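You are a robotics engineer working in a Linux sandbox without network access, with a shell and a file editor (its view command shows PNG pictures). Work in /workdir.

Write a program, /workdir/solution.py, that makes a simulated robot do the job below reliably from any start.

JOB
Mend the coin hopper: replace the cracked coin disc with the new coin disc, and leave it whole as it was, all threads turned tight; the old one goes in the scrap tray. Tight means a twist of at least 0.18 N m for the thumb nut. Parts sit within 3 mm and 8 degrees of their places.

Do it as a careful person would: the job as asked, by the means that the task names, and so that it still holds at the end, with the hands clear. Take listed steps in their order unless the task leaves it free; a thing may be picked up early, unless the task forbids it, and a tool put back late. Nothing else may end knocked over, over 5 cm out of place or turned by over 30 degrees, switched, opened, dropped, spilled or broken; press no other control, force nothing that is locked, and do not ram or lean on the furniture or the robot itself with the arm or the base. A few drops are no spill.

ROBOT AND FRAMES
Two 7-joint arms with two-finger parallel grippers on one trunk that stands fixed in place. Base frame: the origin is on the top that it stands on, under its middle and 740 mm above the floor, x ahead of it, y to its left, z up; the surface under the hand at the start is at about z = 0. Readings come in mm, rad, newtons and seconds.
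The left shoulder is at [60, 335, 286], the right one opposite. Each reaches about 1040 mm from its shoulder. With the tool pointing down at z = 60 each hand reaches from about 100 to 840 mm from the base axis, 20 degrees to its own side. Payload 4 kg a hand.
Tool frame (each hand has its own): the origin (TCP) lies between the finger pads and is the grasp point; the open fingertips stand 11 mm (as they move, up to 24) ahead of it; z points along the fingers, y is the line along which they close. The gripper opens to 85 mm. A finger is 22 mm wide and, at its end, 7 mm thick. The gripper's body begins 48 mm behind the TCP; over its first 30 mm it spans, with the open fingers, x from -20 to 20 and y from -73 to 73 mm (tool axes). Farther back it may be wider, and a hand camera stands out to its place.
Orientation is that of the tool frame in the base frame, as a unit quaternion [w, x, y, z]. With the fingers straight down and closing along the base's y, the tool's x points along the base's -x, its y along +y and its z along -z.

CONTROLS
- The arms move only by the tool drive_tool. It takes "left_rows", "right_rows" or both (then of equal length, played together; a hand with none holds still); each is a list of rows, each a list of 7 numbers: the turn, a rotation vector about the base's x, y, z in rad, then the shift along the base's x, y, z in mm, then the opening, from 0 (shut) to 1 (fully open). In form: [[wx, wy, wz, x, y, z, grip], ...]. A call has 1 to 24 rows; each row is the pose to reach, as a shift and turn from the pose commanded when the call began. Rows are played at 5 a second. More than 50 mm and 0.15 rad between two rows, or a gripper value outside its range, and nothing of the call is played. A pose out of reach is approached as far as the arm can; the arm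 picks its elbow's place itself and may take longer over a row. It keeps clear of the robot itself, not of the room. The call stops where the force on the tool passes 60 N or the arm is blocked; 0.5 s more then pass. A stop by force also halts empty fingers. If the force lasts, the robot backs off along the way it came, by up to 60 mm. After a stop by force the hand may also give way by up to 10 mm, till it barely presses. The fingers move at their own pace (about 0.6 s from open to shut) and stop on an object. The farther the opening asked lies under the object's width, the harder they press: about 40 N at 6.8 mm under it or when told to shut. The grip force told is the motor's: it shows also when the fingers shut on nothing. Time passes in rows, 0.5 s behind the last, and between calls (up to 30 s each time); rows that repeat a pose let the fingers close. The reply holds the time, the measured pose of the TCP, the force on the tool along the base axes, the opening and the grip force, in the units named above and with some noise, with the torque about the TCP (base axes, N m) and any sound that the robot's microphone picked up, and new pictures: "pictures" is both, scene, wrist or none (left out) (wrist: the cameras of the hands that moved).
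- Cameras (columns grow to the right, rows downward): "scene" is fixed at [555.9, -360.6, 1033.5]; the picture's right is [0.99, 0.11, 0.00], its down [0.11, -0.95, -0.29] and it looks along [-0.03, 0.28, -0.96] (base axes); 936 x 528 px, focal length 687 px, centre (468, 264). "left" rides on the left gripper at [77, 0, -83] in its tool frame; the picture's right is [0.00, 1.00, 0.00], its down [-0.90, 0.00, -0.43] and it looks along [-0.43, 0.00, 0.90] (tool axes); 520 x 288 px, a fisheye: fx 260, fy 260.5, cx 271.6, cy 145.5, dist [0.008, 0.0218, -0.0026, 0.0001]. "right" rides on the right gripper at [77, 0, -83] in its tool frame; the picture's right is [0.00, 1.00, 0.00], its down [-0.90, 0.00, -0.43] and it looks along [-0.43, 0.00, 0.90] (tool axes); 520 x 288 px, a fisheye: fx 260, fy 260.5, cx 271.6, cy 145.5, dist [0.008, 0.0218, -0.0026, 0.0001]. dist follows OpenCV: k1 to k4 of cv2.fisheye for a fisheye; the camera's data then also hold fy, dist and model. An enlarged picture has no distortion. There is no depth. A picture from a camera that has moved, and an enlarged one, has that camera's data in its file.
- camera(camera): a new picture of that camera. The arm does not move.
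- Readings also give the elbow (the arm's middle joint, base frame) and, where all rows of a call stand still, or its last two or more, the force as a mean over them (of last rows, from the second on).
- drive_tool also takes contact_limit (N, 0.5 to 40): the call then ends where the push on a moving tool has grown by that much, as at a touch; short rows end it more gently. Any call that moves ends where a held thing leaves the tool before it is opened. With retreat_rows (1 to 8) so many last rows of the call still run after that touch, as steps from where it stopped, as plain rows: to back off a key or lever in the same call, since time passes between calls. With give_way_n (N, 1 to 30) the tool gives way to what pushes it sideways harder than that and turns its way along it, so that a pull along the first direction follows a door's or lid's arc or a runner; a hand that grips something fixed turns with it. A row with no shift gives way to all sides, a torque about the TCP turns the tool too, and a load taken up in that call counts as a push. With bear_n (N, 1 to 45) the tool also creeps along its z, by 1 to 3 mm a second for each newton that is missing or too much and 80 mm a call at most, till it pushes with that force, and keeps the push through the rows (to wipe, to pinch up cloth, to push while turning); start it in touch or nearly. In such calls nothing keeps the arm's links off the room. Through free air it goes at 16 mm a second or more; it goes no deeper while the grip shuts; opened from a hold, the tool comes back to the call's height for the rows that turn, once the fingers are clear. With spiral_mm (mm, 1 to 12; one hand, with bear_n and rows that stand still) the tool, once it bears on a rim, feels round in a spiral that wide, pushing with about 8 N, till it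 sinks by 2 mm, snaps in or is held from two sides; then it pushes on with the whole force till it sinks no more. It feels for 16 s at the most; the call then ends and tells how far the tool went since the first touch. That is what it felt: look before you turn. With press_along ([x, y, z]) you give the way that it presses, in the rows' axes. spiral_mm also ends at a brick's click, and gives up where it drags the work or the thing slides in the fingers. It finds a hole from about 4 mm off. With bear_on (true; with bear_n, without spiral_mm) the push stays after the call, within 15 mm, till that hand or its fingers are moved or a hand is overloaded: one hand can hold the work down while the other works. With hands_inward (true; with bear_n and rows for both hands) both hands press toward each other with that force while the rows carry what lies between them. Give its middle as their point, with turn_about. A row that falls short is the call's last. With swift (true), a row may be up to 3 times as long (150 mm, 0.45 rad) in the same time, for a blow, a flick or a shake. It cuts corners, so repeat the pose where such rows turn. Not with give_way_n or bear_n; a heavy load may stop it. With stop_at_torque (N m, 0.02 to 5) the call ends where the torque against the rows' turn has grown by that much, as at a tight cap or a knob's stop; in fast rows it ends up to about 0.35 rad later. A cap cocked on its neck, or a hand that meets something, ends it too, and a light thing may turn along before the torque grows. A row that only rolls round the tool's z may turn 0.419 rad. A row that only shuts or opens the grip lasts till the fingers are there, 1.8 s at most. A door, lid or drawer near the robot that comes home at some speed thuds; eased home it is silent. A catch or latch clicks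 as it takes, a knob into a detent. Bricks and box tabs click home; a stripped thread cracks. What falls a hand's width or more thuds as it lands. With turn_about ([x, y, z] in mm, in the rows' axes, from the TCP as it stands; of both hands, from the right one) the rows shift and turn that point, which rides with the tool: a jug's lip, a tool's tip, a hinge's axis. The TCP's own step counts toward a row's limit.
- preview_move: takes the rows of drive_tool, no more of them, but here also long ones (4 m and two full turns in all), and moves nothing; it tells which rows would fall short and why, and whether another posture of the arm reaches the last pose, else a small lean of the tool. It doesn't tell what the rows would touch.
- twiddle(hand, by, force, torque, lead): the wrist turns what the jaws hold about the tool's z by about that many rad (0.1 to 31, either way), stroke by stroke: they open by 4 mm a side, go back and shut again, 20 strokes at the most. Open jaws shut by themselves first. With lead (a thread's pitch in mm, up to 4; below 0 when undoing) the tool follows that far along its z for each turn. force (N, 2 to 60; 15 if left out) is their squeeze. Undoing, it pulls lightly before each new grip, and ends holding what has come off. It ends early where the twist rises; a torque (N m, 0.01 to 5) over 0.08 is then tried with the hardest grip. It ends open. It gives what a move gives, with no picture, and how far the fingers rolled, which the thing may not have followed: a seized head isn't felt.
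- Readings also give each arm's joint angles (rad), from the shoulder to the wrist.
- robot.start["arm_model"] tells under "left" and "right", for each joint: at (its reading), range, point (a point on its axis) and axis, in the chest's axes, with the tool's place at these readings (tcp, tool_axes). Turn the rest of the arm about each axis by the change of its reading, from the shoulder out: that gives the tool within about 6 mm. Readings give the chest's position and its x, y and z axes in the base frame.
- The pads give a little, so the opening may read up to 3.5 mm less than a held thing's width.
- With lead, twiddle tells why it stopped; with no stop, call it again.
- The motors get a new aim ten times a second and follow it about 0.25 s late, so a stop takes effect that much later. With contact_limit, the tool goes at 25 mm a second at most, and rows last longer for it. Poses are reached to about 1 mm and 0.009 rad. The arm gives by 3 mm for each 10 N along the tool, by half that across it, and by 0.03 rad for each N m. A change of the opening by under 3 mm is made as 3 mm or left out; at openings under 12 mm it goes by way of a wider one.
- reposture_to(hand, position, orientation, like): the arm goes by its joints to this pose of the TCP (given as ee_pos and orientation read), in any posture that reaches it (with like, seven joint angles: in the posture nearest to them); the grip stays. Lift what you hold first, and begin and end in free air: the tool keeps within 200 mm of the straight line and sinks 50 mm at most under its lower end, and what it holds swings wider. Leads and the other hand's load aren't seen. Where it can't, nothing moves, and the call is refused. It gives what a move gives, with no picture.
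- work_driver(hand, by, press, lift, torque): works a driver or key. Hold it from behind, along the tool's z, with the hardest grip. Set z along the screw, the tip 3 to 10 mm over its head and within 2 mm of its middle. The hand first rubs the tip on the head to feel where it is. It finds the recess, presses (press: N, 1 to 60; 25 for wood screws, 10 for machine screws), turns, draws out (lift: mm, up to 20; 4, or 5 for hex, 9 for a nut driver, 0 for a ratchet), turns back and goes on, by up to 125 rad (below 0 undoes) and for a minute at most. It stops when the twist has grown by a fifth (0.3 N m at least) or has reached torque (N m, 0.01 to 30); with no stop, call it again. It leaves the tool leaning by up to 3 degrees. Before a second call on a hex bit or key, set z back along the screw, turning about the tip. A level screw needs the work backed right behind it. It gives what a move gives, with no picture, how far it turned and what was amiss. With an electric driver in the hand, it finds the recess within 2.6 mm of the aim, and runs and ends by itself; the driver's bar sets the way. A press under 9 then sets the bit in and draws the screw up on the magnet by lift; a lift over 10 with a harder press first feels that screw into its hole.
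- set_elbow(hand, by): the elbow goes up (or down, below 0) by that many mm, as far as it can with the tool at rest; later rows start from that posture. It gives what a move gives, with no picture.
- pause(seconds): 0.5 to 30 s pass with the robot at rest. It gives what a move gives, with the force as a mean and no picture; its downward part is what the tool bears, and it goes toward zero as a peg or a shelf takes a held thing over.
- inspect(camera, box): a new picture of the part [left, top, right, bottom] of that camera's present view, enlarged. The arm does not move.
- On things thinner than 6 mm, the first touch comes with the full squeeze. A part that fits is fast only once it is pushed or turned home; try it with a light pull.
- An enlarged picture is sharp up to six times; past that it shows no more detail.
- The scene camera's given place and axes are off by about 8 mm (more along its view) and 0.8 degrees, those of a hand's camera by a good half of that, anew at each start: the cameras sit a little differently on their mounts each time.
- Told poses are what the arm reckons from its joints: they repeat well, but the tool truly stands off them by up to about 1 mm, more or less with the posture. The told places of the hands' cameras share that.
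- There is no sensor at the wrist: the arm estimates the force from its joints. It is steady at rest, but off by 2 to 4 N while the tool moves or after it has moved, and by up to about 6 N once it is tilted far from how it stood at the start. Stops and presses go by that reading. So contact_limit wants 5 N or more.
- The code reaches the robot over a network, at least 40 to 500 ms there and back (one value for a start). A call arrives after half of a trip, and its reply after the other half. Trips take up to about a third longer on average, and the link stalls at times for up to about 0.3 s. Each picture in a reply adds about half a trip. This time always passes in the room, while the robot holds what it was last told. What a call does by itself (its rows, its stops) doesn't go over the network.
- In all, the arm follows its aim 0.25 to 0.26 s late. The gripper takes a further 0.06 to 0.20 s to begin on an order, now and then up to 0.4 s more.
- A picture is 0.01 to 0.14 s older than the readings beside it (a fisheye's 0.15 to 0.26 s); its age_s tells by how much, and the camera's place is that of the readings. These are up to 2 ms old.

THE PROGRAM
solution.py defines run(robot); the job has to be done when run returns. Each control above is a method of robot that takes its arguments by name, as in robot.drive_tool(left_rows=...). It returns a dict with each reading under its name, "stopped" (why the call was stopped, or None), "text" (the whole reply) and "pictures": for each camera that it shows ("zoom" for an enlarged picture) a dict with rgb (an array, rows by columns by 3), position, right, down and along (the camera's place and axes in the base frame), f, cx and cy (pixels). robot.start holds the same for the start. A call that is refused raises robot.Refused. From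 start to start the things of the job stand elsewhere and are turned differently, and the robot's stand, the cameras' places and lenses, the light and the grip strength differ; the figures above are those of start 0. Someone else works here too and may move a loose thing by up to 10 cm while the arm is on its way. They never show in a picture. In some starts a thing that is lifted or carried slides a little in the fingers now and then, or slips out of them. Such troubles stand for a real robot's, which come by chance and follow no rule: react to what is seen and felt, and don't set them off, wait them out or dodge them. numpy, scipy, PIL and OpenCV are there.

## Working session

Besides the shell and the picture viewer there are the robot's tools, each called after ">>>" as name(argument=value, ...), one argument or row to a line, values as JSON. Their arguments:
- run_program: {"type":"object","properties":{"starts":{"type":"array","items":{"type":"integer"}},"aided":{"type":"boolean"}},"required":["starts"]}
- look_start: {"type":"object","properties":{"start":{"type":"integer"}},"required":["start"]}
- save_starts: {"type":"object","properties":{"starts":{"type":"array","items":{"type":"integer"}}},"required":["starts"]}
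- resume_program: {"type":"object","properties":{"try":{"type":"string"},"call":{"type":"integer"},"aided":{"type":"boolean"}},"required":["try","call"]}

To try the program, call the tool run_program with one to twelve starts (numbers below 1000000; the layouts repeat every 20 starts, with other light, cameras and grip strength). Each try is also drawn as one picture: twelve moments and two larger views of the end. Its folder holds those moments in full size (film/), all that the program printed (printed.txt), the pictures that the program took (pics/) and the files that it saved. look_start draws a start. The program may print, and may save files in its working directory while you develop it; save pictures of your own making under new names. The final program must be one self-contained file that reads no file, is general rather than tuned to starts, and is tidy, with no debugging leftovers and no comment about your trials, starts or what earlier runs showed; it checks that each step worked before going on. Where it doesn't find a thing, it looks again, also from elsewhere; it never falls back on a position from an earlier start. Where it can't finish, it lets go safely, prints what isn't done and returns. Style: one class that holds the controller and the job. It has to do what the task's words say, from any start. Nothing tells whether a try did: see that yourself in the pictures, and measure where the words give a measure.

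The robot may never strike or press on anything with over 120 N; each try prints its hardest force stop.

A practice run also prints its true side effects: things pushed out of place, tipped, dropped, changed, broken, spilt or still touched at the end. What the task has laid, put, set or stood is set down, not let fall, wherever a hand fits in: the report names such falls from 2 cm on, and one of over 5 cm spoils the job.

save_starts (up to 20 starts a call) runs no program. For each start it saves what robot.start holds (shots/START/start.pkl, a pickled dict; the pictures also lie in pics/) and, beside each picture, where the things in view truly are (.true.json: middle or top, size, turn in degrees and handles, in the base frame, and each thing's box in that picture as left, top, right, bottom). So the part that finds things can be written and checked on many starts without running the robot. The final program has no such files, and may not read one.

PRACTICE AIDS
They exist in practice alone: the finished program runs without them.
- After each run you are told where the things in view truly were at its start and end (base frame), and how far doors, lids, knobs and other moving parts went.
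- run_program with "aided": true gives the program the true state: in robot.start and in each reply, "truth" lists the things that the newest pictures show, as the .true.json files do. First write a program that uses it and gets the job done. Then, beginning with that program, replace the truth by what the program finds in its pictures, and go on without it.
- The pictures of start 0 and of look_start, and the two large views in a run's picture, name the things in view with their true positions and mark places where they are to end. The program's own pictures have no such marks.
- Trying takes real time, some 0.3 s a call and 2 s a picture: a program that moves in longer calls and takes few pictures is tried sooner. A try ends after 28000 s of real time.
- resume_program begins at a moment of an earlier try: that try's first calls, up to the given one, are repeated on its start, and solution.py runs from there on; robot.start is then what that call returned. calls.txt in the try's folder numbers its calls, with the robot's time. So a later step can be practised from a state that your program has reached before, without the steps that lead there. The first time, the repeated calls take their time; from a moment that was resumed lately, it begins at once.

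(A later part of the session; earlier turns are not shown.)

```bash
cd /workdir && cat src/40_arm.py; sed -n 1,380p src/50_job.py
```

```text
# ---------------------------------------------------------------- the arm's build
# A hand's coordinates are the bearing and distance of the TCP from the shoulder, its height, the
# roll of the tool (zero with the hand camera outward) and the tool's lean about its x and y.

def poses_at(arm, coordinates):
    bearing, radius, height, roll = coordinates[:, :4].T
    poses = np.tile(ORIGIN, (len(coordinates), 1, 1))
    poses[:, :3, :3] = (Rotation.from_rotvec(np.outer(bearing + roll, UP))
                        * Rotation.from_rotvec(np.c_[coordinates[:, 4:], 0 * roll])).as_matrix()
    poses[:, :3, 3] = np.c_[arm.shoulder[0] + radius * np.cos(bearing),
                            arm.shoulder[1] + radius * np.sin(bearing), height]
    return poses @ DOWN


def coordinates_of(arm, poses):
    out = poses[:, :3, 3] - arm.shoulder
    bearing = np.arctan2(out[:, 1], out[:, 0])
    axes = poses @ DOWN
    yaw = np.arctan2(axes[:, 1, 0] - axes[:, 0, 1], axes[:, 0, 0] + axes[:, 1, 1])
    lean = (Rotation.from_rotvec(np.outer(-yaw, UP))
            * Rotation.from_matrix(axes[:, :3, :3])).as_rotvec()
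    return np.c_[bearing, np.hypot(out[:, 0], out[:, 1]), poses[:, 2, 3], wrap(yaw - bearing),
                 lean[:, :2]]


def upright_poses(arm, points, rolls):
    """Poses with the fingers straight down: every point at every roll."""
    coordinates = coordinates_of(arm, np.array([frame(point) @ DOWN for point in points]))
    coordinates = np.repeat(coordinates, len(rolls), axis=0)
    coordinates[:, 3] = np.tile(rolls, len(points))
    return poses_at(arm, coordinates)


def elbow_circle(arm, poses):
    """The wrist, and the circle on which the elbow may lie: its middle, upward and side radius."""
    wrist = poses[:, :3, 3] - HAND * poses[:, :3, 2]
    span = np.clip(norm(wrist - arm.shoulder, axis=1, keepdims=True), 150, UPPER_ARM + FOREARM - 1)
    axis = unit(wrist - arm.shoulder)
    along = (UPPER_ARM ** 2 - FOREARM ** 2 + span ** 2) / (2 * span)
    upward = unit(UP - axis * axis[:, 2:]) * np.sqrt(UPPER_ARM ** 2 - along ** 2)
    return wrist, arm.shoulder + axis * along, upward, np.cross(axis, upward)


def elbow_swing(arm):
    """By what angle the elbow has swung from the top of its circle, and the circle's radius."""
    _, middle, upward, sideways = elbow_circle(arm, arm.pose[None])
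    out = arm.elbow - middle[0]
    return math.atan2(out @ sideways[0], out @ upward[0]), norm(upward)


def reach_left(arm, poses):
    """How far poses lie within the reach of the arm with its elbow up; joint angles count as mm.

    At work the elbow has to stay ahead of the shoulder: going round that winds its joints up.
    """
    wrist, middle, upward, _ = elbow_circle(arm, poses)
    span, upper_arm = norm(wrist - arm.shoulder, axis=1), middle + upward - arm.shoulder
    forearm, tool = unit(wrist - middle - upward), poses[:, :3, 2]
    hinge = unit(np.cross(forearm, tool))
    bend = np.arccos(np.clip((forearm * tool).sum(1), -1, 1))
    twist = (hinge * unit(np.cross(upper_arm, forearm))).sum(1)
    roll = np.arccos(np.clip(-(hinge * poses[:, :3, 1]).sum(1), -1, 1))
    heading = unit((wrist - arm.shoulder)[:, :2])
    bearing = np.abs(np.arctan2(heading[:, 1], heading[:, 0]))
    ahead = np.where(poses[:, 2, 3] < PARKED - 10, (upper_arm[:, :2] * heading).sum(1), np.inf)
    return np.min([span - 252, 730 - span, ahead - 20, 200 * (2.0 - bend), 200 * (bend - 0.2),
                   200 * (twist - 0.3), np.maximum(100 * (2.95 - roll), -1), 200 * (2.4 - bearing)],
                  axis=0)


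def hand_balls(opening):
    """Balls that fill the hand, as rows of a middle in the tool's axes and a radius."""
    half, tip = opening / 2, fingertip(opening)
    sides = [(0, half + 3, tip - 9, 9), (0, half + 7, tip - 27, 12), (0, half + 17, tip - 47, 18),
             (0, 50, -58, 25), (55, 24, -152, 28)]
    middle = [(86, 0, -96, 23), (60, 0, -118, 18), (-38, 0, -110, 26), (0, 0, -85, 42)] \
        + [(0, 0, z, 47) for z in (-130, -190, -250, -310)]
    return np.vstack([np.repeat(sides, 2, axis=0) * np.tile([[1, 1, 1, 1], [1, -1, 1, 1]], (5, 1)),
                      middle])


def fingertip(opening):
    return np.interp(opening, [36, 60, FULL_OPENING], [FINGERTIP, 20, 11])


def body_balls(arm, poses, opening, swings, load=()):
    """Balls that fill the hand, what it carries and the arm, with the elbow swung sideways."""
    local = np.vstack([hand_balls(opening), *[np.r_[point, 0] for point in load]])
    middles = [local[:, :3] @ poses[:, :3, :3].transpose(0, 2, 1) + poses[:, None, :3, 3]]
    wrist, middle, upward, sideways = elbow_circle(arm, poses)
    for swing in swings:
        elbow = middle + upward * math.cos(swing) + sideways * math.sin(swing)
        middles += [(elbow + (end - elbow) * share)[:, None]
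                    for end, shares in ((wrist, (0, 0.25, 0.5, 0.75)), (arm.shoulder, (0.2, 0.4)))
                    for share in shares]
    return np.concatenate(middles, axis=1), np.r_[local[:, 3], [48] * 6 * len(swings)]


def finger_blocks(tool, width):
    """The fingers, as they cover things from the hand camera."""
    half, tip = width / 2, fingertip(width)
    return [block(side, low, high) for side in (tool, tool @ frame(yaw=TURN / 2))
            for low, high in (((-11.5, half, tip - 38), (11.5, half + 8, tip + 0.5)),
                              ((-14, half + 3, -60), (14, half + 30, tip - 9)))]


def trunk_solids():
    """The camera mast between the arms, and the columns that the arms stand on."""
    return [drum(ORIGIN, 50, 0, 55), block(ORIGIN, (-115, -28, 50), (73, 28, 112)),
            rod((-20, 0, 110), (-200, 0, 930), 20), rod((-170, -90, 930), (-170, 90, 930), 70)] \
        + [rod((x, y, 0), (x, y, z), 50) for x, y, z in SHOULDER.values()]


def between(start, end, shares):
    """Poses on the straight way from one pose to another."""
    shift, turn = (end - start)[:3, 3], turn_between(start, end)
    turned = [motion([0, 0, 0, *turn * share]) @ start for share in shares]
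    for pose, share in zip(turned, shares):
        pose[:3, 3] = start[:3, 3] + shift * share
    return turned


def leg_poses(arm, start, end):
    """Poses at a row's spacing on the way between two sets of hand coordinates."""
    change = np.abs(end - start)
    length = math.hypot(change[0] * max(start[1], end[1]), *change[1:3])
    turn = abs((end - start)[[0, 3]].sum()) + norm(change[4:])
    count = math.ceil(max(length / 42, turn / 0.13, change[3] / 0.2))
    return poses_at(arm, np.linspace(start, end, max(count, 1) + 1)[1:])


def lifted(place, height):
    """Hand coordinates lifted to a height, and drawn in or out to stay within reach there."""
    if height < place[2] + 3:
        return place
    wrist = height + HAND - SHOULDER["left"][2]
    nearest = 35 + math.sqrt(max(FOREARM ** 2 - (UPPER_ARM - wrist) ** 2, 0))
    farthest = math.sqrt(722 ** 2 - wrist ** 2) + HAND * math.sin(norm(place[4:]))
    return np.r_[place[0], np.clip(place[1], nearest, farthest), height, place[3:]]


def ways(start, end):
    """Ways between two sets of hand coordinates, as their corners: straight, then ever higher."""
    yield [start, end]
    low, high = sorted((start[2], end[2]))
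    levels = np.array([110, 140, 165, 200, 250, 320, 380])
    for height in (high, *levels[levels > high], *levels[(levels > low) & (levels < high)][::-1]):
        first, last = lifted(start, height), lifted(end, height)
        yield [start, first, last, end]
        for detour in (-70, 70, -150, 150):
            yield [start, first, (first + last) / 2 + (0, detour, 0, 0, 0, 0), last, end]
        for across, outward, _ in grid(25, 25) if height in (165, 250) else ():
            clear = start + (across / start[1], outward, 0, -across / start[1], 0, 0)
            yield [start, clear, lifted(clear, height), last, end]


class HopperRepair:
    """Holds the controller, what is known of the bench, and the steps of the job."""

    def __init__(self, robot):
        self.robot = robot
        self.things = make_things()
        self.trunk = trunk_solids()
        self.cameras = {name: Record(lens=make_view(picture), correction=ORIGIN)
                        for name, picture in robot.start["pictures"].items()}
        self.arms = {name: Record(name=name, shoulder=np.array(place, float), side=-np.sign(place[1]),
                                  held=None, hold=None, opening=FULL_OPENING, calibrated=False)
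                     for name, place in SHOULDER.items()}
        self.read(robot.start)
        for arm in self.arms.values():
            arm.mount, arm.aim = inv(arm.pose) @ self.cameras[arm.name].lens.told, arm.pose
        self.main = None
        self.snapped = False

    # ------------------------------------------------------------ the job

    def run(self):
        things = self.things
        nuts = (things.first_nut, things.second_nut)
        steps = [("find the hopper", self.survey), ("calibrate the hand camera", self.prepare),
                 ("find the new disc and the tray", self.find_spares)]
        steps += [(f"take off the {part.name}", self.take_off, part)
                  for part in (*nuts, things.bowl, things.cap, things.stirrer)]
        steps += [("lay the cracked disc in the scrap tray", self.scrap_old_disc)]
        steps += [(f"fit the {part.name}", self.put_on, part)
                  for part in (things.new, things.stirrer, things.cap, things.bowl, *nuts)]
        steps += [("clear the hands", self.withdraw)]
        for index, (title, step, *arguments) in enumerate(steps):
            try:
                self.attempt(title, step, arguments)
            except RuntimeError as trouble:
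                self.let_go()
                print(f"Stopped: {trouble}. Not done:", "; ".join(s[0] for s in steps[index:]))
                return
        print("The hopper is mended.")

    def attempt(self, title, step, arguments):
        for number in range(7):
            try:
                if number:
                    self.recover()
                step(*arguments)
                print(f"Done: {title}.")
                return
            except (InterruptedError, self.robot.Refused) as trouble:
                print(f"Trouble: {trouble}.")
        raise RuntimeError(f"too many tries to {title}")

    def survey(self):
        """Find the hopper and the leaflet, which also tells on which side the wall is."""
        hopper, leaflet = self.things.hopper, self.things.leaflet
        for roll in (None, 2.4, 0.8, -0.8, -2.4):
            for arm in self.arms.values() if roll else ():
                self.draw_in(arm, roll)
            views = {camera: self.picture(camera) for camera in ("scene", *self.arms)}
            for camera, view in views.items():
                if hopper.pose is None:
                    self.spot(hopper, camera, view, grid(600, 3) + (400, 0, 0))
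            if hopper.pose is not None and self.spot_leaflet(views):
                if carry(inv(hopper.pose), leaflet.pose[:3, 3])[1] < 0:
                    hopper.pose = hopper.pose @ frame(yaw=TURN / 2)
                self.note_seats()
                return
        raise RuntimeError("the hopper or its leaflet can't be found")

    def note_seats(self):
        things = self.things
        offsets = {things.first_nut.name: STUD, things.second_nut.name: -STUD}
        for part in self.parts():
            part.seat = things.hopper.pose @ frame((offsets.get(part.name, 0), 0, SEAT[part.kind]))
            if part is not things.new:
                part.pose, part.seated = part.seat, True

    def prepare(self):
        """Choose the arm for the hopper, and set the cameras right by what it measures there."""
        things = self.things
        if self.main is None:
            view = self.picture("scene")
            for thing in (things.new, things.tray):
                self.spot(thing, "scene", view, self.bench_places(thing))
            self.main = min(self.arms.values(), key=self.unfitness)
        before = things.hopper.pose
        self.park(self.other(self.main))
        self.calibrate(self.main, things.hopper)
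        self.note_seats()
        if things.hopper.seen_by == "scene":
            slip, scene = things.hopper.pose @ inv(before), self.cameras["scene"]
            scene.correction = inv(scene.lens.told) @ slip @ scene.lens.told @ scene.correction
            for thing in (things.leaflet, things.new, things.tray):
                if thing.seen_by == "scene":
                    thing.pose = slip @ thing.pose

    def unfitness(self, arm):
        """How badly an arm is placed for the nuts, for the spares and for laying parts aside."""
        things = self.things
        cost = sum(self.stroke_plan(arm, nut)[1] for nut in (things.first_nut, things.second_nut))
        for thing, penalty in ((things.new, 8), (things.tray, 4)):
            if thing.pose is not None:
                poses = upright_poses(arm, [thing.pose[:3, 3] + 80 * UP], np.arange(-2.4, 2.5, 0.8))
                cost += min(penalty, self.costs(arm, poses).min())
        places, solids = self.on_bench(grid(300, 30), 50), self.solids()
        handy = (distance(solids, places + 10 * UP) > 65) & (distance(solids, places + 220 * UP) > 110) \
            & (np.abs(norm((places - arm.shoulder)[:, :2], axis=1) - 490) < 190)
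        return cost + 60 / (5 + handy.sum())

    def find_spares(self):
        for thing in (self.things.new, self.things.tray):
            if thing.pose is None:
                self.find(thing)

    def take_off(self, part):
        if part.seated:
            if part.kind == "nut":
                self.unscrew(part)
            else:
                self.take(part, [self.main])
            self.set_aside(self.main, self.main)

    def scrap_old_disc(self):
        old, tray = self.things.old, self.things.tray
        for _ in range(4):
            if self.lies_in_tray(old):
                return
            arms = [self.main] if old.seated else self.arms.values()
            arm = self.take(old, arms, TILTS, self.tray_places())
            if arm is None and not old.seated:
                raise RuntimeError("the scrap tray is out of reach")
            if arm is None:
                self.set_aside(self.take(old, [self.main]), self.other(self.main))
                continue
            self.bring_over(arm, self.tray_places(), 45)
            if self.measure(tray, arm.name, 30):
                self.set_down(arm, self.bring_over(arm, self.tray_places(), 45))
            else:
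                self.set_aside(arm, arm)
                self.find(tray)
        if not self.lies_in_tray(old):
            raise InterruptedError("the cracked disc isn't in the tray")

    def tray_places(self):
        return [self.things.tray.pose @ frame(shift + TRAY_FLOOR * UP, yaw)
                for shift in grid(8, 8) for yaw in np.arange(18) * TURN / 18]

    def lies_in_tray(self, part):
        place = carry(inv(self.things.tray.pose), part.pose[:3, 3])
        return not part.seated and np.abs(place[:2]).max() < 25

    def put_on(self, part):
        seats = [part.seat @ frame(yaw=k * TURN / 4) for k in range(4 if part.kind == "disc" else 1)]
        if not part.fitted:
            self.fetch(part, [] if part.kind == "nut" else seats)
            if part.kind == "nut":
                self.start_nut(part)
            else:
                self.slide_on(part, seats)
            part.seated = part.fitted = True
        if part.kind == "nut":
            self.tighten(part)
        self.check_seated(part)

    def fetch(self, part, seats):
        """Get a part upright into the main hand; from an awkward place it is first brought near."""
        for _ in range(3):
            if self.take(part, [self.main], (0,), seats):
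                return
            fetcher = self.take(part, self.arms.values(), TILTS)
            if fetcher is None:
                break
            self.set_aside(fetcher, self.main)
        raise RuntimeError(f"the {part.name} is out of reach")

    def withdraw(self):
        self.travel(self.main, self.vantage(self.main, self.things.hopper.pose[:3, 3], 260))

    # ------------------------------------------------------------ fitting parts

    def slide_on(self, part, seats):
        """Lower a held part over the spindle or the studs till it sits."""
        arm = self.main
        entry = self.entry_height(part)
        seat = self.bring_over(arm, seats, entry + 12)
        self.check_hold(arm, 0.2)
        self.snapped = False
        self.enter(arm, seat, entry)
        self.release(arm)
        part.seated = True
        if part.kind == "cap" and not self.snapped:
            self.snap_home(arm, part)

    def entry_height(self, part):
        """How far over its seat a part is free of what it sits on."""
        top = {"nut": STUD_TOP, "bowl": SEAT["cap"] + 19}.get(part.kind, PIN_TOP)
        return top - SEAT[part.kind]

    def enter(self, arm, seat, entry):
        """Lower the held part onto its seat; where it hangs up, feel round for the way in."""
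        goal = seat @ inv(arm.hold)
        first_touch = STUD_TOP - SEAT["bowl"] if arm.held.kind == "bowl" else entry
        if first_touch < entry:
            self.settle(arm, raised(goal, entry + 4), 1)
        self.settle(arm, raised(goal, first_touch + 3), 0.35)
        slack = 3.5 if arm.held.kind == "cap" else 2
        self.lower(arm, raised(goal, -3), 7)
        for force in (10, 16):
            if (arm.pose - goal)[2, 3] > slack:
                self.play(arm, [arm.aim] * 2, bear_n=force, spiral_mm=4, press_along=[0, 0, -1])
        if (arm.pose - goal)[2, 3] > slack:
            raise InterruptedError(f"the {arm.held.name} doesn't go down onto its seat")

    def snap_home(self, arm, cap):
        """Press the cap home with shut fingertips, as that can take more than a grip holds."""
        touch = arm.aim.copy()
        touch[:3, 3] = cap.seat[:3, 3] + (cap.shape.height + FINGERTIP) * UP
        self.set_jaws(arm, 0)
        self.slide(arm, raised(touch, 10), rest=1)
        self.lower(arm, raised(touch, -4), 7)
        for force in (20, 32, 45):
            if not self.snapped:
                self.play(arm, [arm.aim] * 5, bear_n=force)
        self.slide(arm, raised(touch, HOVER - 16), 15)
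        self.set_jaws(arm, cap.opening)
        if not self.snapped:
            raise InterruptedError("the cap doesn't snap home")

    def check_seated(self, part):
        arm = self.main
        if gap(arm.pose, part.seat) > 170:
            self.travel(arm, self.vantage(arm, part.seat[:3, 3], 110))
        part.pose = part.seat
        if not self.measure(part, arm.name, 3, LOOSE):
            part.lost, part.seated, part.fitted = True, False, False
            raise InterruptedError(f"the {part.name} isn't seen on its seat")
        miss = (part.pose - part.seat)[:3, 3]
        if norm(miss[:2]) > 2.2 or miss[2] > 2 or lean_of(part.pose) > 0.07:
            part.fitted = part.kind == "nut"
            raise InterruptedError(f"the {part.name} doesn't sit right")

    # ------------------------------------------------------------ the thumb nuts

    def stroke_plan(self, arm, nut):
        """How far the hand may roll either way on a nut, and the cost; rolling swings the elbow."""
        plans = []
        for half in (1.6, 1.0, 0.6):
            poses = upright_poses(arm, [nut.seat[:3, 3] + 36 * UP], np.linspace(-half, half, 13))
            swing = 0.25 + 0.55 * half
            cost = self.costs(arm, poses, nut.opening, (-swing, swing), skip=self.assembly()).max()
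            plans.append((half, cost + 3 / half))
        return min(plans, key=lambda plan: plan[1])

    def grip_on_stud(self, nut, roll):
        """The hand turns a nut at one height all along its thread, just clear of the bowl."""
        height = SEAT["nut"] + THREAD_TURNS * PITCH + nut.tips + FINGERTIP
        return upright_poses(self.main, [(*nut.pose[:2, 3], height)], [roll])[0]

    def stroke(self, arm, nut, angle, opening, sink=None):
        """Set the jaws, then roll them about the nut's axis, along the thread's lead."""
        arm.opening = opening
        axis = frame(nut.seat[:3, 3])
        rise = PITCH * angle / TURN if sink is None else -sink
        off_axis = norm((arm.aim - axis)[:2, 3])
        count = math.ceil(abs(angle) / np.clip(1.2 / (off_axis + 0.1), 0.148, 0.4))
        return self.play(arm, [axis @ frame(rise * share * UP, angle * share) @ inv(axis) @ arm.aim
                               for share in (0, *np.arange(1, count + 1) / count, 1)])

    def swing_back(self, arm, nut, roll):
        """Let go of a nut on its stud and roll the open hand round it."""
        arm.opening = nut.opening
        now = self.coordinates(arm)[3]
        rolls = np.linspace(now, roll, math.ceil(abs(roll - now) / 0.4) + 1)
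        self.play(arm, [arm.aim] + [self.grip_on_stud(nut, each) for each in (*rolls, roll)])
        self.trim(arm)

    def holds_fast(self, arm):
        """Pull lightly at what the hand grips."""
        start, aim = arm.pose, arm.aim
        self.slide(arm, raised(aim, 6), 2.5, contact_limit=9)
        fast = (arm.pose - start)[2, 3] < 2.5
        if fast:
            self.slide(arm, aim)
        return fast

    def reach_for_nut(self, nut):
        """Bring the open fingers round a nut on its stud, with the hand midway in its roll."""
        arm = self.main
        self.travel(arm, raised(self.grip_on_stud(nut, 0), HOVER), nut.opening)
        if not self.measure(nut, arm.name, 4, LOOSE):
            raise InterruptedError(f"the {nut.name} isn't seen on its stud")
        nut.seat = frame((*nut.pose[:2, 3], SEAT["nut"]))
        nut.pose = raised(nut.seat, max(0, nut.pose[2, 3] - SEAT["nut"] - 0.6))
        self.descend(arm, self.grip_on_stud(nut, 0))

    def unscrew(self, nut):
        arm = self.main
        half = self.stroke_plan(arm, nut)[0]
        self.reach_for_nut(nut)
        while True:
            self.swing_back(arm, nut, -half)
            self.stroke(arm, nut, 2 * half, 0)
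            self.check_grip(arm, nut)
            nut.pose = raised(nut.pose, PITCH * 2 * half / TURN)
            turns = (nut.pose - nut.seat)[2, 3] / PITCH
            if turns > THREAD_TURNS - 0.3 and not self.holds_fast(arm):
                break
            if turns > THREAD_TURNS + 2:
                raise InterruptedError(f"the {nut.name} doesn't come off")
        arm.held, arm.hold, nut.seated = nut, inv(grip_on(nut, 0, 0, 1)), False
        self.slide(arm, raised(arm.aim, 14))

    def start_nut(self, nut):
        """Set a held nut on its stud and turn it till the thread has taken."""
        arm = self.main
        half = self.stroke_plan(arm, nut)[0]
        rest = nut.seat[:3, 3] + THREAD_TURNS * PITCH * UP
        tool = upright_poses(arm, [rest], [0])[0]
        self.bring_over(arm, [frame(rest, yaw_of(tool @ arm.hold))], 24)
        self.stroke(arm, nut, half, 0, 0)
        self.check_hold(arm, 0.05)
        self.enter(arm, frame(rest, yaw_of(arm.pose @ arm.hold)), STUD_TOP - rest[2])
        for _ in range(3):
            self.stroke(arm, nut, -2 * half, 0, 1 + PITCH * 2 * half / TURN)
            if self.holds_fast(arm):
                nut.pose, arm.held = frame(rest - UP * PITCH * 2 * half / TURN), None
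                return self.set_jaws(arm, nut.opening)
            self.lower(arm, raised(arm.aim, -9), 7)
            self.stroke(arm, nut, 2 * half, 0, 0)
        raise InterruptedError(f"the thread of the {nut.name} doesn't take")

    def tighten(self, nut):
        """Run a nut down with a light grip, then turn it with the hardest till that slips."""
        arm = self.main
        half = self.stroke_plan(arm, nut)[0]
        if gap(arm.pose, self.grip_on_stud(nut, 0)) > 6:
            self.reach_for_nut(nut)
        tight_rounds = 0
        for _ in range(math.ceil((THREAD_TURNS + 3) * TURN / (2 * half))):
            left = (nut.pose - nut.seat)[2, 3]
            self.swing_back(arm, nut, half)
            if left > 0.1 * PITCH:
                self.stroke(arm, nut, -2 * half, nut.width - 5)
                self.check_grip(arm, nut)
                nut.pose = raised(nut.seat, max(0, left - PITCH * 2 * half / TURN))
                continue
            self.stroke(arm, nut, -2 * half, 0, 0)
            self.check_grip(arm, nut)
            tight_rounds += self.bears_twist(arm, nut)
            if tight_rounds == 2:
                return self.slide(arm, raised(arm.aim, HOVER), rest=1)
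        raise InterruptedError(f"the {nut.name} doesn't get tight")

    def bears_twist(self, arm, nut):
        """Whether a nut resists with more than the twist asked for.

        The twist is the torque that goes as the jaws open. It swings as the fingers ride over the
        nut's ribs, so it is tried at several places.
        """
        self.swing_back(arm, nut, 0.5)
        for _ in range(9):
            self.stroke(arm, nut, -0.11, 0, 0)
            gripping = arm.torque[2]
            self.set_jaws(arm, nut.opening)
            if gripping - arm.torque[2] > 1.2 * TIGHT:
                return True
        return False

    # ------------------------------------------------------------ picking and placing

    def take(self, part, arms, tilts=(0,), places=()):
        """Pick a part up so that it can be put at one of the places; gives the arm, if any can."""
        for _ in range(6):
            arm, grip = self.choose_grip(part, arms, tilts, places)
            if arm is None:
                return None
            expected = part.pose
            if not arm.calibrated:
```

```bash
cd /workdir && sed -n 381,950p src/50_job.py | head -c 29500
```

```text
                self.calibrate(arm, part)
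            self.travel(arm, raised(part.pose @ grip, HOVER), part.opening)
            if not self.measure(part, arm.name, 3 if part.seated else 14):
                if part.seated:
                    raise InterruptedError(f"the {part.name} isn't seen on the hopper")
                self.find(part)
            elif gap(expected, part.pose) < 10 and norm(turn_between(expected, part.pose)) < 0.2:
                break
        else:
            raise InterruptedError(f"the {part.name} isn't where it was seen")
        self.descend(arm, part.pose @ grip)
        self.set_jaws(arm, 0)
        self.check_grip(arm, part)
        arm.held, arm.hold = part, inv(arm.pose) @ part.pose
        if part.seated:
            self.lift_off(arm, part)
        else:
            self.slide(arm, raised(arm.aim, 42 if self.lies_in_tray(part) else 25), 20)
        return arm

    def lift_off(self, arm, part):
        """Draw a part straight up from the hopper, noting exactly where it sat."""
        things = self.things
        if part is things.cap and gap(part.pose, part.seat) < 1.5:
            for mate in (things.new, things.old, things.stirrer, things.cap):
                mate.seat = frame((*part.pose[:2, 3], SEAT[mate.kind]), yaw_of(mate.seat))
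        start = arm.aim
        self.slide(arm, raised(start, 18), 4)
        part.seated = False
        self.slide(arm, raised(start, self.entry_height(part) + 14), 14)
        self.check_hold(arm, 0.6)

    def choose_grip(self, part, arms, tilts, places):
        best = (np.inf, None, None)
        skip = self.assembly() if part.seated else [part]
        for arm in arms:
            for tilt in tilts:
                grips = np.array([grip_on(part, spin, tilt, side) for spin in part.spins
                                  for side in ((1, -1) if part.aside else (1,))])
                lift = self.entry_height(part) + 14 if part.seated else 0
                costs = self.dip_costs(arm, part.pose @ grips, part.opening, skip, max(HOVER, lift))
                costs += 30 * abs(tilt) + 12 * (arm is not self.main)
                if costs.min() >= best[0]:
                    continue
                if len(places) > 4:
                    costs += self.place_costs(arm, part, inv(grips[0]), places).min()
                elif places:
                    costs += [self.place_costs(arm, part, inv(grip), places).min() for grip in grips]
                number = self.cheapest(arm, raised(part.pose @ grips, HOVER),
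                                       np.where(costs < best[0], costs, np.inf), part.opening)
                if number is not None:
                    best = (costs[number], arm, grips[number])
        return best[1:]

    def place_costs(self, arm, part, hold, places):
        on_hopper = places[0][2, 3] > 30
        skip = [part, *self.assembly()] if on_hopper else [part]
        lift = self.entry_height(part) + 12 if on_hopper else 0
        return self.dip_costs(arm, np.array(places) @ inv(hold), part.opening, skip, max(HOVER, lift))

    def dip_costs(self, arm, poses, opening, skip, lift):
        """The cost of coming straight down to each of some poses."""
        return np.maximum(self.costs(arm, poses, opening, skip=skip),
                          self.costs(arm, raised(poses, lift), opening, skip=skip))

    def bring_over(self, arm, places, height, extra=0):
        """Carry the held part to some height over the handiest of some places, and tell which."""
        poses = np.array(places) @ inv(arm.hold)
        costs = self.place_costs(arm, arm.held, arm.hold, places) + extra \
            + 0.5 * np.abs(coordinates_of(arm, poses)[:, 3] - self.coordinates(arm)[3])
        number = self.cheapest(arm, raised(poses, height), costs, arm.opening)
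        if number is None:
            raise InterruptedError(f"the {arm.held.name} can't be put down as it is held")
        self.travel(arm, raised(poses[number], height))
        return places[number]

    def set_aside(self, arm, taker):
        """Set the held part down on a free place of the bench, in easy reach of the next taker."""
        part, hopper = arm.held, self.things.hopper
        points = self.on_bench(grid(500, 30), part.shape.radius + 50)
        solids = self.solids([part]) + [placed(block(ORIGIN, (-63, -63, 0), (63, 63, 35)),
                                               self.things.tray.pose)]
        points = points[distance(solids, points + 10 * UP) > min(part.shape.radius, 52) + 40]
        away = norm(points - hopper.pose[:3, 3], axis=1) / 60
        for worker in (arm,) if taker is arm else (arm, taker):
            radius = norm((points - worker.shoulder)[:, :2], axis=1)
            poses = upright_poses(worker, points + (part.tips + FINGERTIP) * UP, (-1.2, 0, 1.2))
            costs = self.costs(worker, poses, part.opening, skip=[part]).reshape(-1, 3).min(1)
            away += (np.maximum(0, np.abs(radius - 490) - 120) / 40) ** 2 + np.minimum(costs, 100)
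        order = np.argsort(away)[:60]
        heading = yaw_of(arm.pose @ arm.hold) - self.coordinates(arm)[[0, 3]].sum()
        places = [frame(point, heading + math.atan2(*(point - arm.shoulder)[1::-1]) + roll)
                  for point in points[order] for roll in np.arange(-2.4, 2.5, 0.6)]
        room = distance(solids, np.array([carry(place, outline(part)) for place in places])).min(1)
        extra = np.repeat(away[order], 9) + (np.maximum(0, 60 - room) / 12) ** 2
        self.set_down(arm, self.bring_over(arm, places, 25, np.where(room > 25, extra, np.inf)))

    def set_down(self, arm, place):
        part = arm.held
        self.check_hold(arm, 0.6)
        goal = place @ inv(arm.hold)
        self.slide(arm, raised(goal, 9), 12, contact_limit=9)
        if not any(self.lower(arm, raised(goal, -depth), limit) and (arm.pose - goal)[2, 3] < 3
                   for depth, limit in ((4, 6), (9, 9))):
            raise InterruptedError(f"the {part.name} doesn't come to rest where it should")
        self.release(arm)
        part.pose = frame((*part.pose[:2, 3], place[2, 3]), yaw_of(part.pose))
        if not self.measure(part, arm.name, 8):
            self.find(part)

    def release(self, arm):
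        part, arm.held = arm.held, None
        part.pose = arm.pose @ arm.hold
        self.set_jaws(arm, part.opening)
        self.slide(arm, raised(arm.aim, HOVER), 22, rest=2)
        self.trim(arm)

    def descend(self, arm, goal):
        """Bring the open fingers down round a part, feeling for anything in the way."""
        self.slide(arm, raised(goal, 28), rest=1)
        self.trim(arm)
        if self.lower(arm, goal, 8) and self.lower(arm, goal, 12):
            raise InterruptedError("the fingers met something on their way down")
        self.settle(arm, goal, 1)

    def check_grip(self, arm, part):
        if not part.width - 3 < arm.width < part.width + 3:
            raise InterruptedError(f"the fingers aren't on the {part.name} as they should be")

    def check_hold(self, arm, most_lean):
        """Measure how the held part lies in the fingers."""
        part = arm.held
        view = self.zoom(arm.name, arm.pose @ arm.hold, part, 6) or self.picture(arm.name)
        tool = view.told @ inv(arm.mount)
        freedom = (2, 2, 3, 0.03, 0.03, 0.1 if part.shape.period else 1e-5)
        found = fit(view, part.shape, tool @ arm.hold, freedom, 2)
        if found.share < 0.6:
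            pivots = [tool @ frame((0, 0, 18)) @ motion([0, 0, 0, 0, angle, 0]) @ frame((0, 0, -18))
                      @ arm.hold for angle in np.arange(-0.6, 0.61, 0.1)]
            poses = [turned for pose in pivots for turned in turned_copies(part.shape, pose, 0.2)]
            offsets = grid(12, 1.5)[:, [0, 2, 1]] @ tool[:3, :3].T
            found = max([found] + [fit(view, part.shape, pose, freedom, 2)
                                   for pose in search(view, part.shape, poses, offsets, 1.5)],
                        key=lambda result: result.share)
        if found.share < 0.45:
            raise InterruptedError(f"the {part.name} isn't seen in the fingers")
        arm.hold = inv(tool) @ found.pose
        if lean_of(found.pose) > most_lean:
            raise InterruptedError(f"the {part.name} has slid in the fingers")

    # ------------------------------------------------------------ troubles

    def recover(self):
        """Free the hands, and find whatever has gone astray."""
        for arm in self.arms.values():
            if arm.held is None and arm.opening < 30:
                self.set_jaws(arm, 35)
            if arm.pose[2, 3] < 160:
                self.slide(arm, raised(arm.pose, min(60, 165 - arm.pose[2, 3])), 15)
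            if arm.held is not None:
                self.set_aside(arm, self.main)
        for part in self.parts():
            if part.lost and not self.find_on_hopper(part):
                self.find(part)

    def find_on_hopper(self, part):
        """Look whether a part that was lost over its seat has fallen back onto it."""
        arm = self.main
        if norm((part.pose - part.seat)[:2, 3]) > 20:
            return False
        if gap(arm.pose, part.seat) > 170:
            self.travel(arm, self.vantage(arm, part.seat[:3, 3], 110))
        for height in range(0, self.entry_height(part) + 1, 12):
            pose = frame(part.seat[:3, 3] + height * UP, yaw_of(part.pose))
            found = self.sight(part, arm.name, pose, 8, LOOSE)[1]
            if found:
                part.pose, part.seated, part.lost = found.pose, True, False
                return True
        return False

    def let_go(self):
        """End safely: nothing held, and the hands lifted clear."""
        for action in (self.recover, self.withdraw) if self.main else ():
            try:
                action()
            except (InterruptedError, RuntimeError, self.robot.Refused) as trouble:
                print(f"Trouble: {trouble}.")

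    # ------------------------------------------------------------ looking

    def picture(self, camera):
        reply = self.robot.camera(camera=camera)
        return self.view_of(camera, reply["pictures"][camera])

    def view_of(self, camera, picture):
        view = make_view(picture, self.cameras[camera].correction)
        if camera in self.arms:
            arm = self.arms[camera]
            view.hidden = finger_blocks(view.told @ inv(arm.mount), arm.width)
        return view

    def zoom(self, camera, pose, thing, margin):
        """An enlarged picture of a thing at a pose, or None if that lies out of the camera's view."""
        lens = self.cameras[camera].lens
        told = self.arms[camera].pose @ self.arms[camera].mount if camera in self.arms else lens.told
        points = carry(pose, thing.shape.edges[::3, :3])
        points = (points[:, None] + margin * np.vstack([np.eye(3), -np.eye(3)])).reshape(-1, 3)
        pixels = project(lens, points, told @ self.cameras[camera].correction)
        if inside(lens, pixels).mean() < 0.4:
            return None
        size = np.array(lens.rgb.shape[1::-1])
        box = np.r_[np.maximum(pixels.min(0) - 3, 0), np.minimum(pixels.max(0) + 4, size - 1)]
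        reply = self.robot.inspect(camera=camera, box=[int(value) for value in box])
        return self.view_of(camera, reply["pictures"]["zoom"])

    def sight(self, thing, camera, pose, reach, freedom=LYING):
        """A close look for a thing within some reach of a pose: the view and the fit, if good."""
        view, shape = self.zoom(camera, pose, thing, reach + 3), thing.shape
        if view is None:
            return None, None
        for arm in self.arms.values():
            if arm.held is not None:
                view.hidden += [placed(solid, arm.pose @ arm.hold) for solid in arm.held.bulk]
        freedom = (*freedom[:5], freedom[5] if shape.period else 1e-5)
        step = max(min(shape.step, 2), 1.5 / pixels_per_mm(view, pose[:3, 3]))
        depths = 8 * np.arange(-round(freedom[2] / 5), round(freedom[2] / 5) + 1)
        poses = [shifted(turned, depth * unit((pose - view.pose)[:3, 3])) for depth in depths
                 for turned in turned_copies(shape, pose, reach / min(shape.radius, 100))]
        starts = [pose] + search(view, shape, poses, grid(reach, step), step)
        found = max((fit(view, shape, start, freedom, 1.3 * step) for start in starts),
                    key=lambda result: result.share)
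        return view, found if found.share > 0.45 and found.shown > 0.25 else None

    def measure(self, thing, camera, reach, freedom=LYING):
        found = self.sight(thing, camera, thing.pose, reach, freedom)[1]
        if found:
            thing.pose = found.pose
        return found is not None

    def spot(self, thing, camera, view, places):
        """Look for a thing among places in a wide picture, and make sure of it in a close one."""
        shape, step = thing.shape, max(3, thing.shape.step)
        poses = turned_copies(shape, frame(yaw=0 if thing.pose is None else yaw_of(thing.pose)))
        for pose in search(view, shape, poses, coloured_places(view, shape, places), step, 3, 40):
            close, found = self.sight(thing, camera, pose, 9, ROUGH)
            if found and (found.share > 0.62 or thing is not self.things.hopper):
                thing.pose, thing.seen_by, thing.lost = grounded(close, shape, found.pose), camera, False
                return True
        return False

    def spot_leaflet(self, views):
        """Look for the leaflet on either side of the hopper, and trust the best view of it."""
        leaflet, shape = self.things.leaflet, self.things.leaflet.shape
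        sides = [turned_copies(shape, self.things.hopper.pose @ frame(yaw=yaw) @ frame((0, 170, 0)), 0.4)
                 for yaw in (0, TURN / 2)]
        fits = [(fit(view, shape, pose, ROUGH, 7), camera) for camera, view in views.items()
                for poses in sides for pose in search(view, shape, poses, grid(200, 5), 5)]
        best, camera = max(fits, key=lambda entry: entry[0].share ** 2 * entry[0].shown)
        if best.share > 0.55 and best.shown > 0.3:
            leaflet.pose, leaflet.seen_by = grounded(views[camera], shape, best.pose), camera
        return leaflet.pose is not None

    def bench_places(self, thing):
        """Where on the bench a thing could lie, beside all that is known to be there."""
        places = self.on_bench(grid(750, 3), 0)
        others = [thing, *self.assembly()[1:]]
        return places[distance(self.solids(others), places + 8 * UP) > 6]

    def on_bench(self, offsets, margin):
        within = ((offsets[:, :2] > BENCH[0] + margin) & (offsets[:, :2] < BENCH[1] - margin)).all(1)
        return carry(self.things.hopper.pose, offsets[within])

    def find(self, thing):
        """Search the bench for a thing: from where the hand is, from the scene, then from above."""
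        arm, hopper = self.main, self.things.hopper
        places = self.bench_places(thing)
        posts = self.on_bench(grid(500, 220), 120)
        last = (hopper.pose if thing.pose is None else thing.pose)[:3, 3] * (1, 1, 0)
        posts = [None, last, *posts[np.argsort(norm(posts - last, axis=1))]]
        for number, post in enumerate(posts):
            if post is not None:
                pose = self.vantage(arm, post, 240)
                if pose is None:
                    continue
                self.travel(arm, pose, FULL_OPENING)
            for camera in (arm.name, "scene") if number < 4 else (arm.name,):
                if self.spot(thing, camera, self.picture(camera), places):
                    return
        raise RuntimeError(f"the {thing.name} can't be found")

    def vantage(self, arm, point, height, rolls=np.arange(-2.4, 2.5, 0.8), aside=0):
        """A pose from which the hand camera has a good view of a point, if there is one."""
        points = [point + offset + UP * height * share
                  for offset in grid(200, 40) for share in (1, 0.8, 1.25)]
        poses = upright_poses(arm, points, rolls)
        seen = np.array([carry(inv(pose), point) for pose in poses])
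        ahead, across = ((seen[:, :2] - (77, 0)) / (seen[:, 2:] + 83)).T
        costs = ((ahead + 0.3) / 0.22) ** 2 + ((across - aside) / 0.2) ** 2 \
            + 8 * np.abs(seen[:, 2] / height - 1) + self.costs(arm, poses, FULL_OPENING)
        costs[(ahead > -0.08) | (ahead < -0.95) | (np.abs(across) > 0.85)] = np.inf
        number = self.cheapest(arm, poses, costs, FULL_OPENING)
        return None if number is None else poses[number]

    def calibrate(self, arm, thing):
        """Find how the hand camera truly sits, from views of one thing with the hand rolled round."""
        camera, sightings = self.cameras[arm.name], []
        way = -1 if self.coordinates(arm)[3] < 0 else 1
        views = ((2.2, 1.0, 0.15), (0.75, 0.65, -0.15), (-0.75, 1.0, -0.15), (-2.2, 0.65, 0.15))
        for roll, share, aside in views:
            pose = self.vantage(arm, thing.pose[:3, 3] + UP * thing.shape.height * 0.7, 170 * share,
                                way * roll + np.array([0, -0.35, 0.35]), aside)
            if pose is None:
                continue
            self.travel(arm, pose, FULL_OPENING)
            view, found = self.sight(thing, arm.name, thing.pose, 16 if sightings else 50, LOOSE)
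            if found:
                sightings.append((view.told, inv(view.pose) @ found.pose))
                camera.correction, thing.pose, misfit = solve_hand_eye(sightings, thing.pose, thing.shape)
        if len(sightings) < 2 or misfit > 6:
            raise InterruptedError(f"the views of the {thing.name} are too few or don't agree")
        arm.calibrated = True

    # ------------------------------------------------------------ keeping clear

    def parts(self):
        return [thing for thing in vars(self.things).values() if thing.width]

    def assembly(self):
        return [self.things.hopper] + [part for part in self.parts() if part.seated]

    def other(self, arm):
        return self.arms["left" if arm.name == "right" else "right"]

    def solids(self, skip=()):
        """All that stands on the bench, but for what is skipped or held."""
        skip = [thing.name for thing in (*skip, *(arm.held for arm in self.arms.values())) if thing]
        solids = self.trunk + [placed(solid, thing.pose) for thing in vars(self.things).values()
                               if thing.pose is not None and not thing.lost and thing.name not in skip
                               for solid in thing.bulk]
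        if self.things.leaflet.pose is not None:
            wall = BENCH[1, 1]
            solids.append(block(self.things.hopper.pose, (-1500, wall, 0), (1500, wall + 500, 1000)))
        return solids

    def arm_solids(self, arm):
        wrist = carry(arm.pose, (0, 0, -HAND))
        return [rod(arm.shoulder, arm.elbow, 52), rod(arm.elbow, wrist, 52)] \
            + [block(arm.pose, ball[:3], ball[:3], ball[3]) for ball in hand_balls(arm.width)]

    def clearance(self, arm, poses, solids, opening, swings=(-0.5, 0.5), load=()):
        """The room round each ball of arm, hand and load; fingers and load need less of it."""
        middles, radii = body_balls(arm, poses, opening, swings, load)
        room = distance(solids, middles) - radii
        return np.where(radii > 20, np.minimum(room, middles[..., 2] - radii + 10), 1.6 * room)

    def costs(self, arm, poses, opening=36, swings=(-0.5, 0.5), skip=()):
        """How awkward poses are: cramped, near the end of the reach or far rolled."""
        reach = reach_left(arm, poses)
        costs = np.full(len(poses), np.inf)
        if (reach > 0).any():
            poses = poses[reach > 0]
            room = self.clearance(arm, poses, self.solids(skip), opening, swings).min(1)
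            rolls = coordinates_of(arm, poses)[:, 3]
            costs[reach > 0] = np.where(room > 2, (np.maximum(0, 45 - room) / 9) ** 2, np.inf) \
                + (np.maximum(0, 45 - reach[reach > 0]) / 18) ** 2 + (rolls / 2) ** 2
        return costs

    def cheapest(self, arm, poses, costs, opening):
        """The number of the cheapest pose, if any; a tight way adds to it and to those like it."""
        tolls, tried = np.zeros(len(poses)), {}
        for _ in range(12):
            number = np.argmin(costs + tolls)
            if number in tried or not np.isfinite(costs[number] + tolls[number]):
                break
            route = self.route(arm, poses[number], opening)
            unlike = np.abs(poses - poses[number])
            alike = (unlike[:, :3, 3].max(1) < 65) & (unlike[:, :3, :3].max((1, 2)) < 0.8)
            tolls[alike] = (max(0, route.lack - 4) / 4) ** 2 if route else np.inf
            tried[number] = costs[number] + tolls[number]
        return min((number for number in tried if np.isfinite(tried[number])), key=tried.get,
                   default=None)

    def park(self, arm, busy=(), radii=(240, 290, 360)):
        """Lift an arm out of the way of the other's work on the hopper and at other poses."""
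        other, things = self.other(arm), self.things
        places = [thing.pose[:3, 3] * (1, 1, 0) + 150 * UP
                  for thing in (things.first_nut, things.second_nut, things.new, things.tray)
                  if thing.pose is not None]
        work = np.array([*upright_poses(other, places, [0]), *busy])
        work = body_balls(other, work, 60, (-0.9, 0.9))[0].reshape(-1, 3)
        roll = np.clip(self.coordinates(arm)[3], -2.6, 2.6)
        poses = poses_at(arm, np.array([(bearing, radius, PARKED, roll, 0, 0)
                                        for bearing in np.arange(-1.5, 1.55, 0.1) for radius in radii]))
        middles = body_balls(arm, poses, arm.opening, (0,))[0]
        apart = norm(middles[:, :, None] - work, axis=-1).min((1, 2))
        costs = self.costs(arm, poses, arm.opening, (-0.15, 0.15)) \
            + (np.maximum(0, 300 - apart) / 40) ** 2 \
            + norm(poses[:, :3, 3] - arm.pose[:3, 3], axis=1) / 200
        self.raise_elbow(arm, 25)
        for pose in poses[costs.argsort()][:np.isfinite(costs).sum()]:
            route = self.route(arm, pose, arm.opening, self.arm_solids(other))
            if route:
                self.take_route(arm, route, arm.opening)
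                return self.raise_elbow(arm, 25)
        raise InterruptedError(f"the {arm.name} arm can't make way")

    def unwind(self, arm):
        """Turn a shoulder back that has gone round; with the upper arm upright that moves little."""
        self.park(arm, [self.other(arm).pose], [FOREARM + 16])
        bearing, _, _, roll = self.coordinates(arm)[:4] * arm.side
        self.read(self.robot.reposture_to(
            hand=arm.name, position=arm.pose[:3, 3].tolist(),
            orientation=np.roll(Rotation.from_matrix(arm.pose[:3, :3]).as_quat(), 1).tolist(),
            like=[float(bearing), 0.05, 0, 1.5, 0, 1.6, float(roll)]))
        arm.aim = arm.pose

    def draw_in(self, arm, roll):
        """Lift a hand and draw it in towards its shoulder, which is safe on an unknown bench."""
        now = self.coordinates(arm)
        high = np.array([now[0], min(now[1], 540), PARKED, *now[3:]])
        self.follow(arm, leg_poses(arm, now, high))
        self.follow(arm, leg_poses(arm, high, np.array([now[0], 320, PARKED, roll, 0, 0])), rest=2)

    # ------------------------------------------------------------ moving

    def coordinates(self, arm):
        """The hand's present coordinates; the last joint tells how far round it has rolled."""
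        now = coordinates_of(arm, arm.pose[None])[0]
        joint = arm.joints[6] * arm.side
        now[3] = joint + wrap(now[3] - joint)
        return now

    def travel(self, arm, goal, opening=None):
        """Go to a pose through free air, once the other arm is out of the way."""
        if goal is None:
            raise InterruptedError("there is no place for the hand")
        if arm.joints[1] < 0 or abs(arm.joints[2]) > 2.2:
            self.unwind(arm)
        other, opening = self.other(arm), arm.opening if opening is None else opening
        room = self.clearance(arm, np.array([goal, raised(goal, 100)]), self.arm_solids(other), 60)
        if other.pose[2, 3] < PARKED - 50 or room.min() < 50:
            self.park(other, [goal])
        route = self.route(arm, goal, opening, self.arm_solids(other))
        barred = None if route else self.route(arm, goal, opening)
        if barred:
            self.park(other, [goal, *np.vstack(barred.legs)[::3]])
            route = self.route(arm, goal, opening, self.arm_solids(other))
        if not route:
            raise InterruptedError("there is no clear way for the arm")
        self.take_route(arm, route, opening)

    def take_route(self, arm, route, opening):
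        """Follow a route; the jaws open only on its last leg."""
        arm.opening = min(opening, arm.opening)
        for leg in route.legs[:-1]:
            self.follow(arm, leg, route.most_roll)
        arm.opening = opening
        self.follow(arm, route.legs[-1], route.most_roll, rest=2)

    def route(self, arm, goal, opening, obstacles=()):
        """The lowest way with room enough, or else the one that lacks the least, if there is any."""
        solids, opening = [*self.solids(), *obstacles], max(arm.width, opening)
        load = carry(arm.hold, outline(arm.held)) if arm.held else ()

        def room(poses, swing):
            return np.c_[self.clearance(arm, poses, solids, opening, (-swing, swing), load),
                         20 * reach_left(arm, poses) + 30].min(0)

        ends = np.array([arm.pose, goal])
        needed, wanted = np.minimum(2, room(ends, 0.1) - 5), np.minimum(25, room(ends, 0.5) - 2)
        best = None
        for corners in ways(self.coordinates(arm), coordinates_of(arm, goal[None])[0]):
            legs = [leg_poses(arm, *pair) for pair in zip(corners, corners[1:])
                    if np.abs(np.subtract(*pair) * (400, 1, 1, 100, 100, 100)).max() > 0.3]
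            poses = np.vstack([[arm.pose], *legs, [goal]])
            poses = np.vstack([poses, (poses[1:] + poses[:-1]) / 2])
            lack = (wanted - room(poses, 0.5)).max()
            if (not best or lack < best.lack - 3) and (room(poses, 0.1) > needed).all():
                roomy = (room(poses, 1.1) > wanted).all()
                best = Record(legs=legs or [[goal]], most_roll=1.4 if roomy else 0.55, lack=lack)
                if lack < 0:
                    break
        return best

    def follow(self, arm, poses, most_roll=0.55, rest=0):
        """Pass through poses, raising the elbow again wherever rolling the hand has swung it."""
        batch = []
        for number, pose in enumerate(poses, 1):
            batch.append(pose)
            rolled = wrap(coordinates_of(arm, pose[None])[0, 3] - self.coordinates(arm)[3])
            if number == len(poses) or len(batch) == 20 or abs(rolled) > most_roll:
                self.play(arm, batch + [pose] * rest * (number == len(poses)))
                self.raise_elbow(arm)
                self.trim(arm)
                batch = []

    def raise_elbow(self, arm, slack=60):
        """Bring the elbow back to the top of its circle, where it has swung aside."""
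        for _ in range(3):
            (angle, radius), before = elbow_swing(arm), arm.elbow
            if abs(angle) * radius > slack:
                self.read(self.robot.set_elbow(hand=arm.name, by=300))
            if norm(arm.elbow - before) < 5:
                return

    def slide(self, arm, goal, step=42, rest=0, **options):
        """Go straight to a pose."""
        count = math.ceil(max(gap(arm.aim, goal) / step, norm(turn_between(arm.aim, goal)) / 0.13))
        count = min(max(count, 1), 24 - rest)
        poses = between(arm.aim, goal, np.arange(1, count + 1) / count)
        return self.play(arm, poses + [goal] * rest, **options)

    def lower(self, arm, goal, limit):
        """Go down to a pose by feel; tells whether something has held the hand up."""
        stopped = self.slide(arm, goal, 4, contact_limit=limit)["stopped"]
        if not stopped and (arm.pose - goal)[2, 3] < 1.8:
            return False
        self.ease(arm)
        return True

    def ease(self, arm):
        """Take the push off a hand that is held up."""
        if (arm.pose - arm.aim)[2, 3] > 1:
            self.play(arm, [raised(arm.aim, (arm.pose - arm.aim)[2, 3] - 0.3)])

    def settle(self, arm, goal, tolerance):
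        """Go to a pose close by, and correct what the arm falls short."""
        for _ in range(4):
            if gap(arm.pose, goal) > tolerance or norm(turn_between(arm.pose, goal)) > 0.015:
                self.slide(arm, goal, 12, rest=1)
                self.trim(arm)

    def trim(self, arm):
        """In free air, count a part of what the hand is off its aim as lasting."""
        arm.aim = between(arm.aim, arm.pose, [0.4])[0]

    def set_jaws(self, arm, opening):
        arm.opening = opening
        self.play(arm, [arm.aim])

    def play(self, arm, poses, **options):
        """Pass through poses, and notice a lost part or a stop that wasn't asked for."""
        rows = [[*turn_between(arm.aim, pose), *(pose - arm.aim)[:3, 3], arm.opening / FULL_OPENING]
                for pose in poses]
        reply = self.read(self.robot.drive_tool(**{f"{arm.name}_rows": np.array(rows).tolist()},
                                                **options))
        self.snapped |=
```

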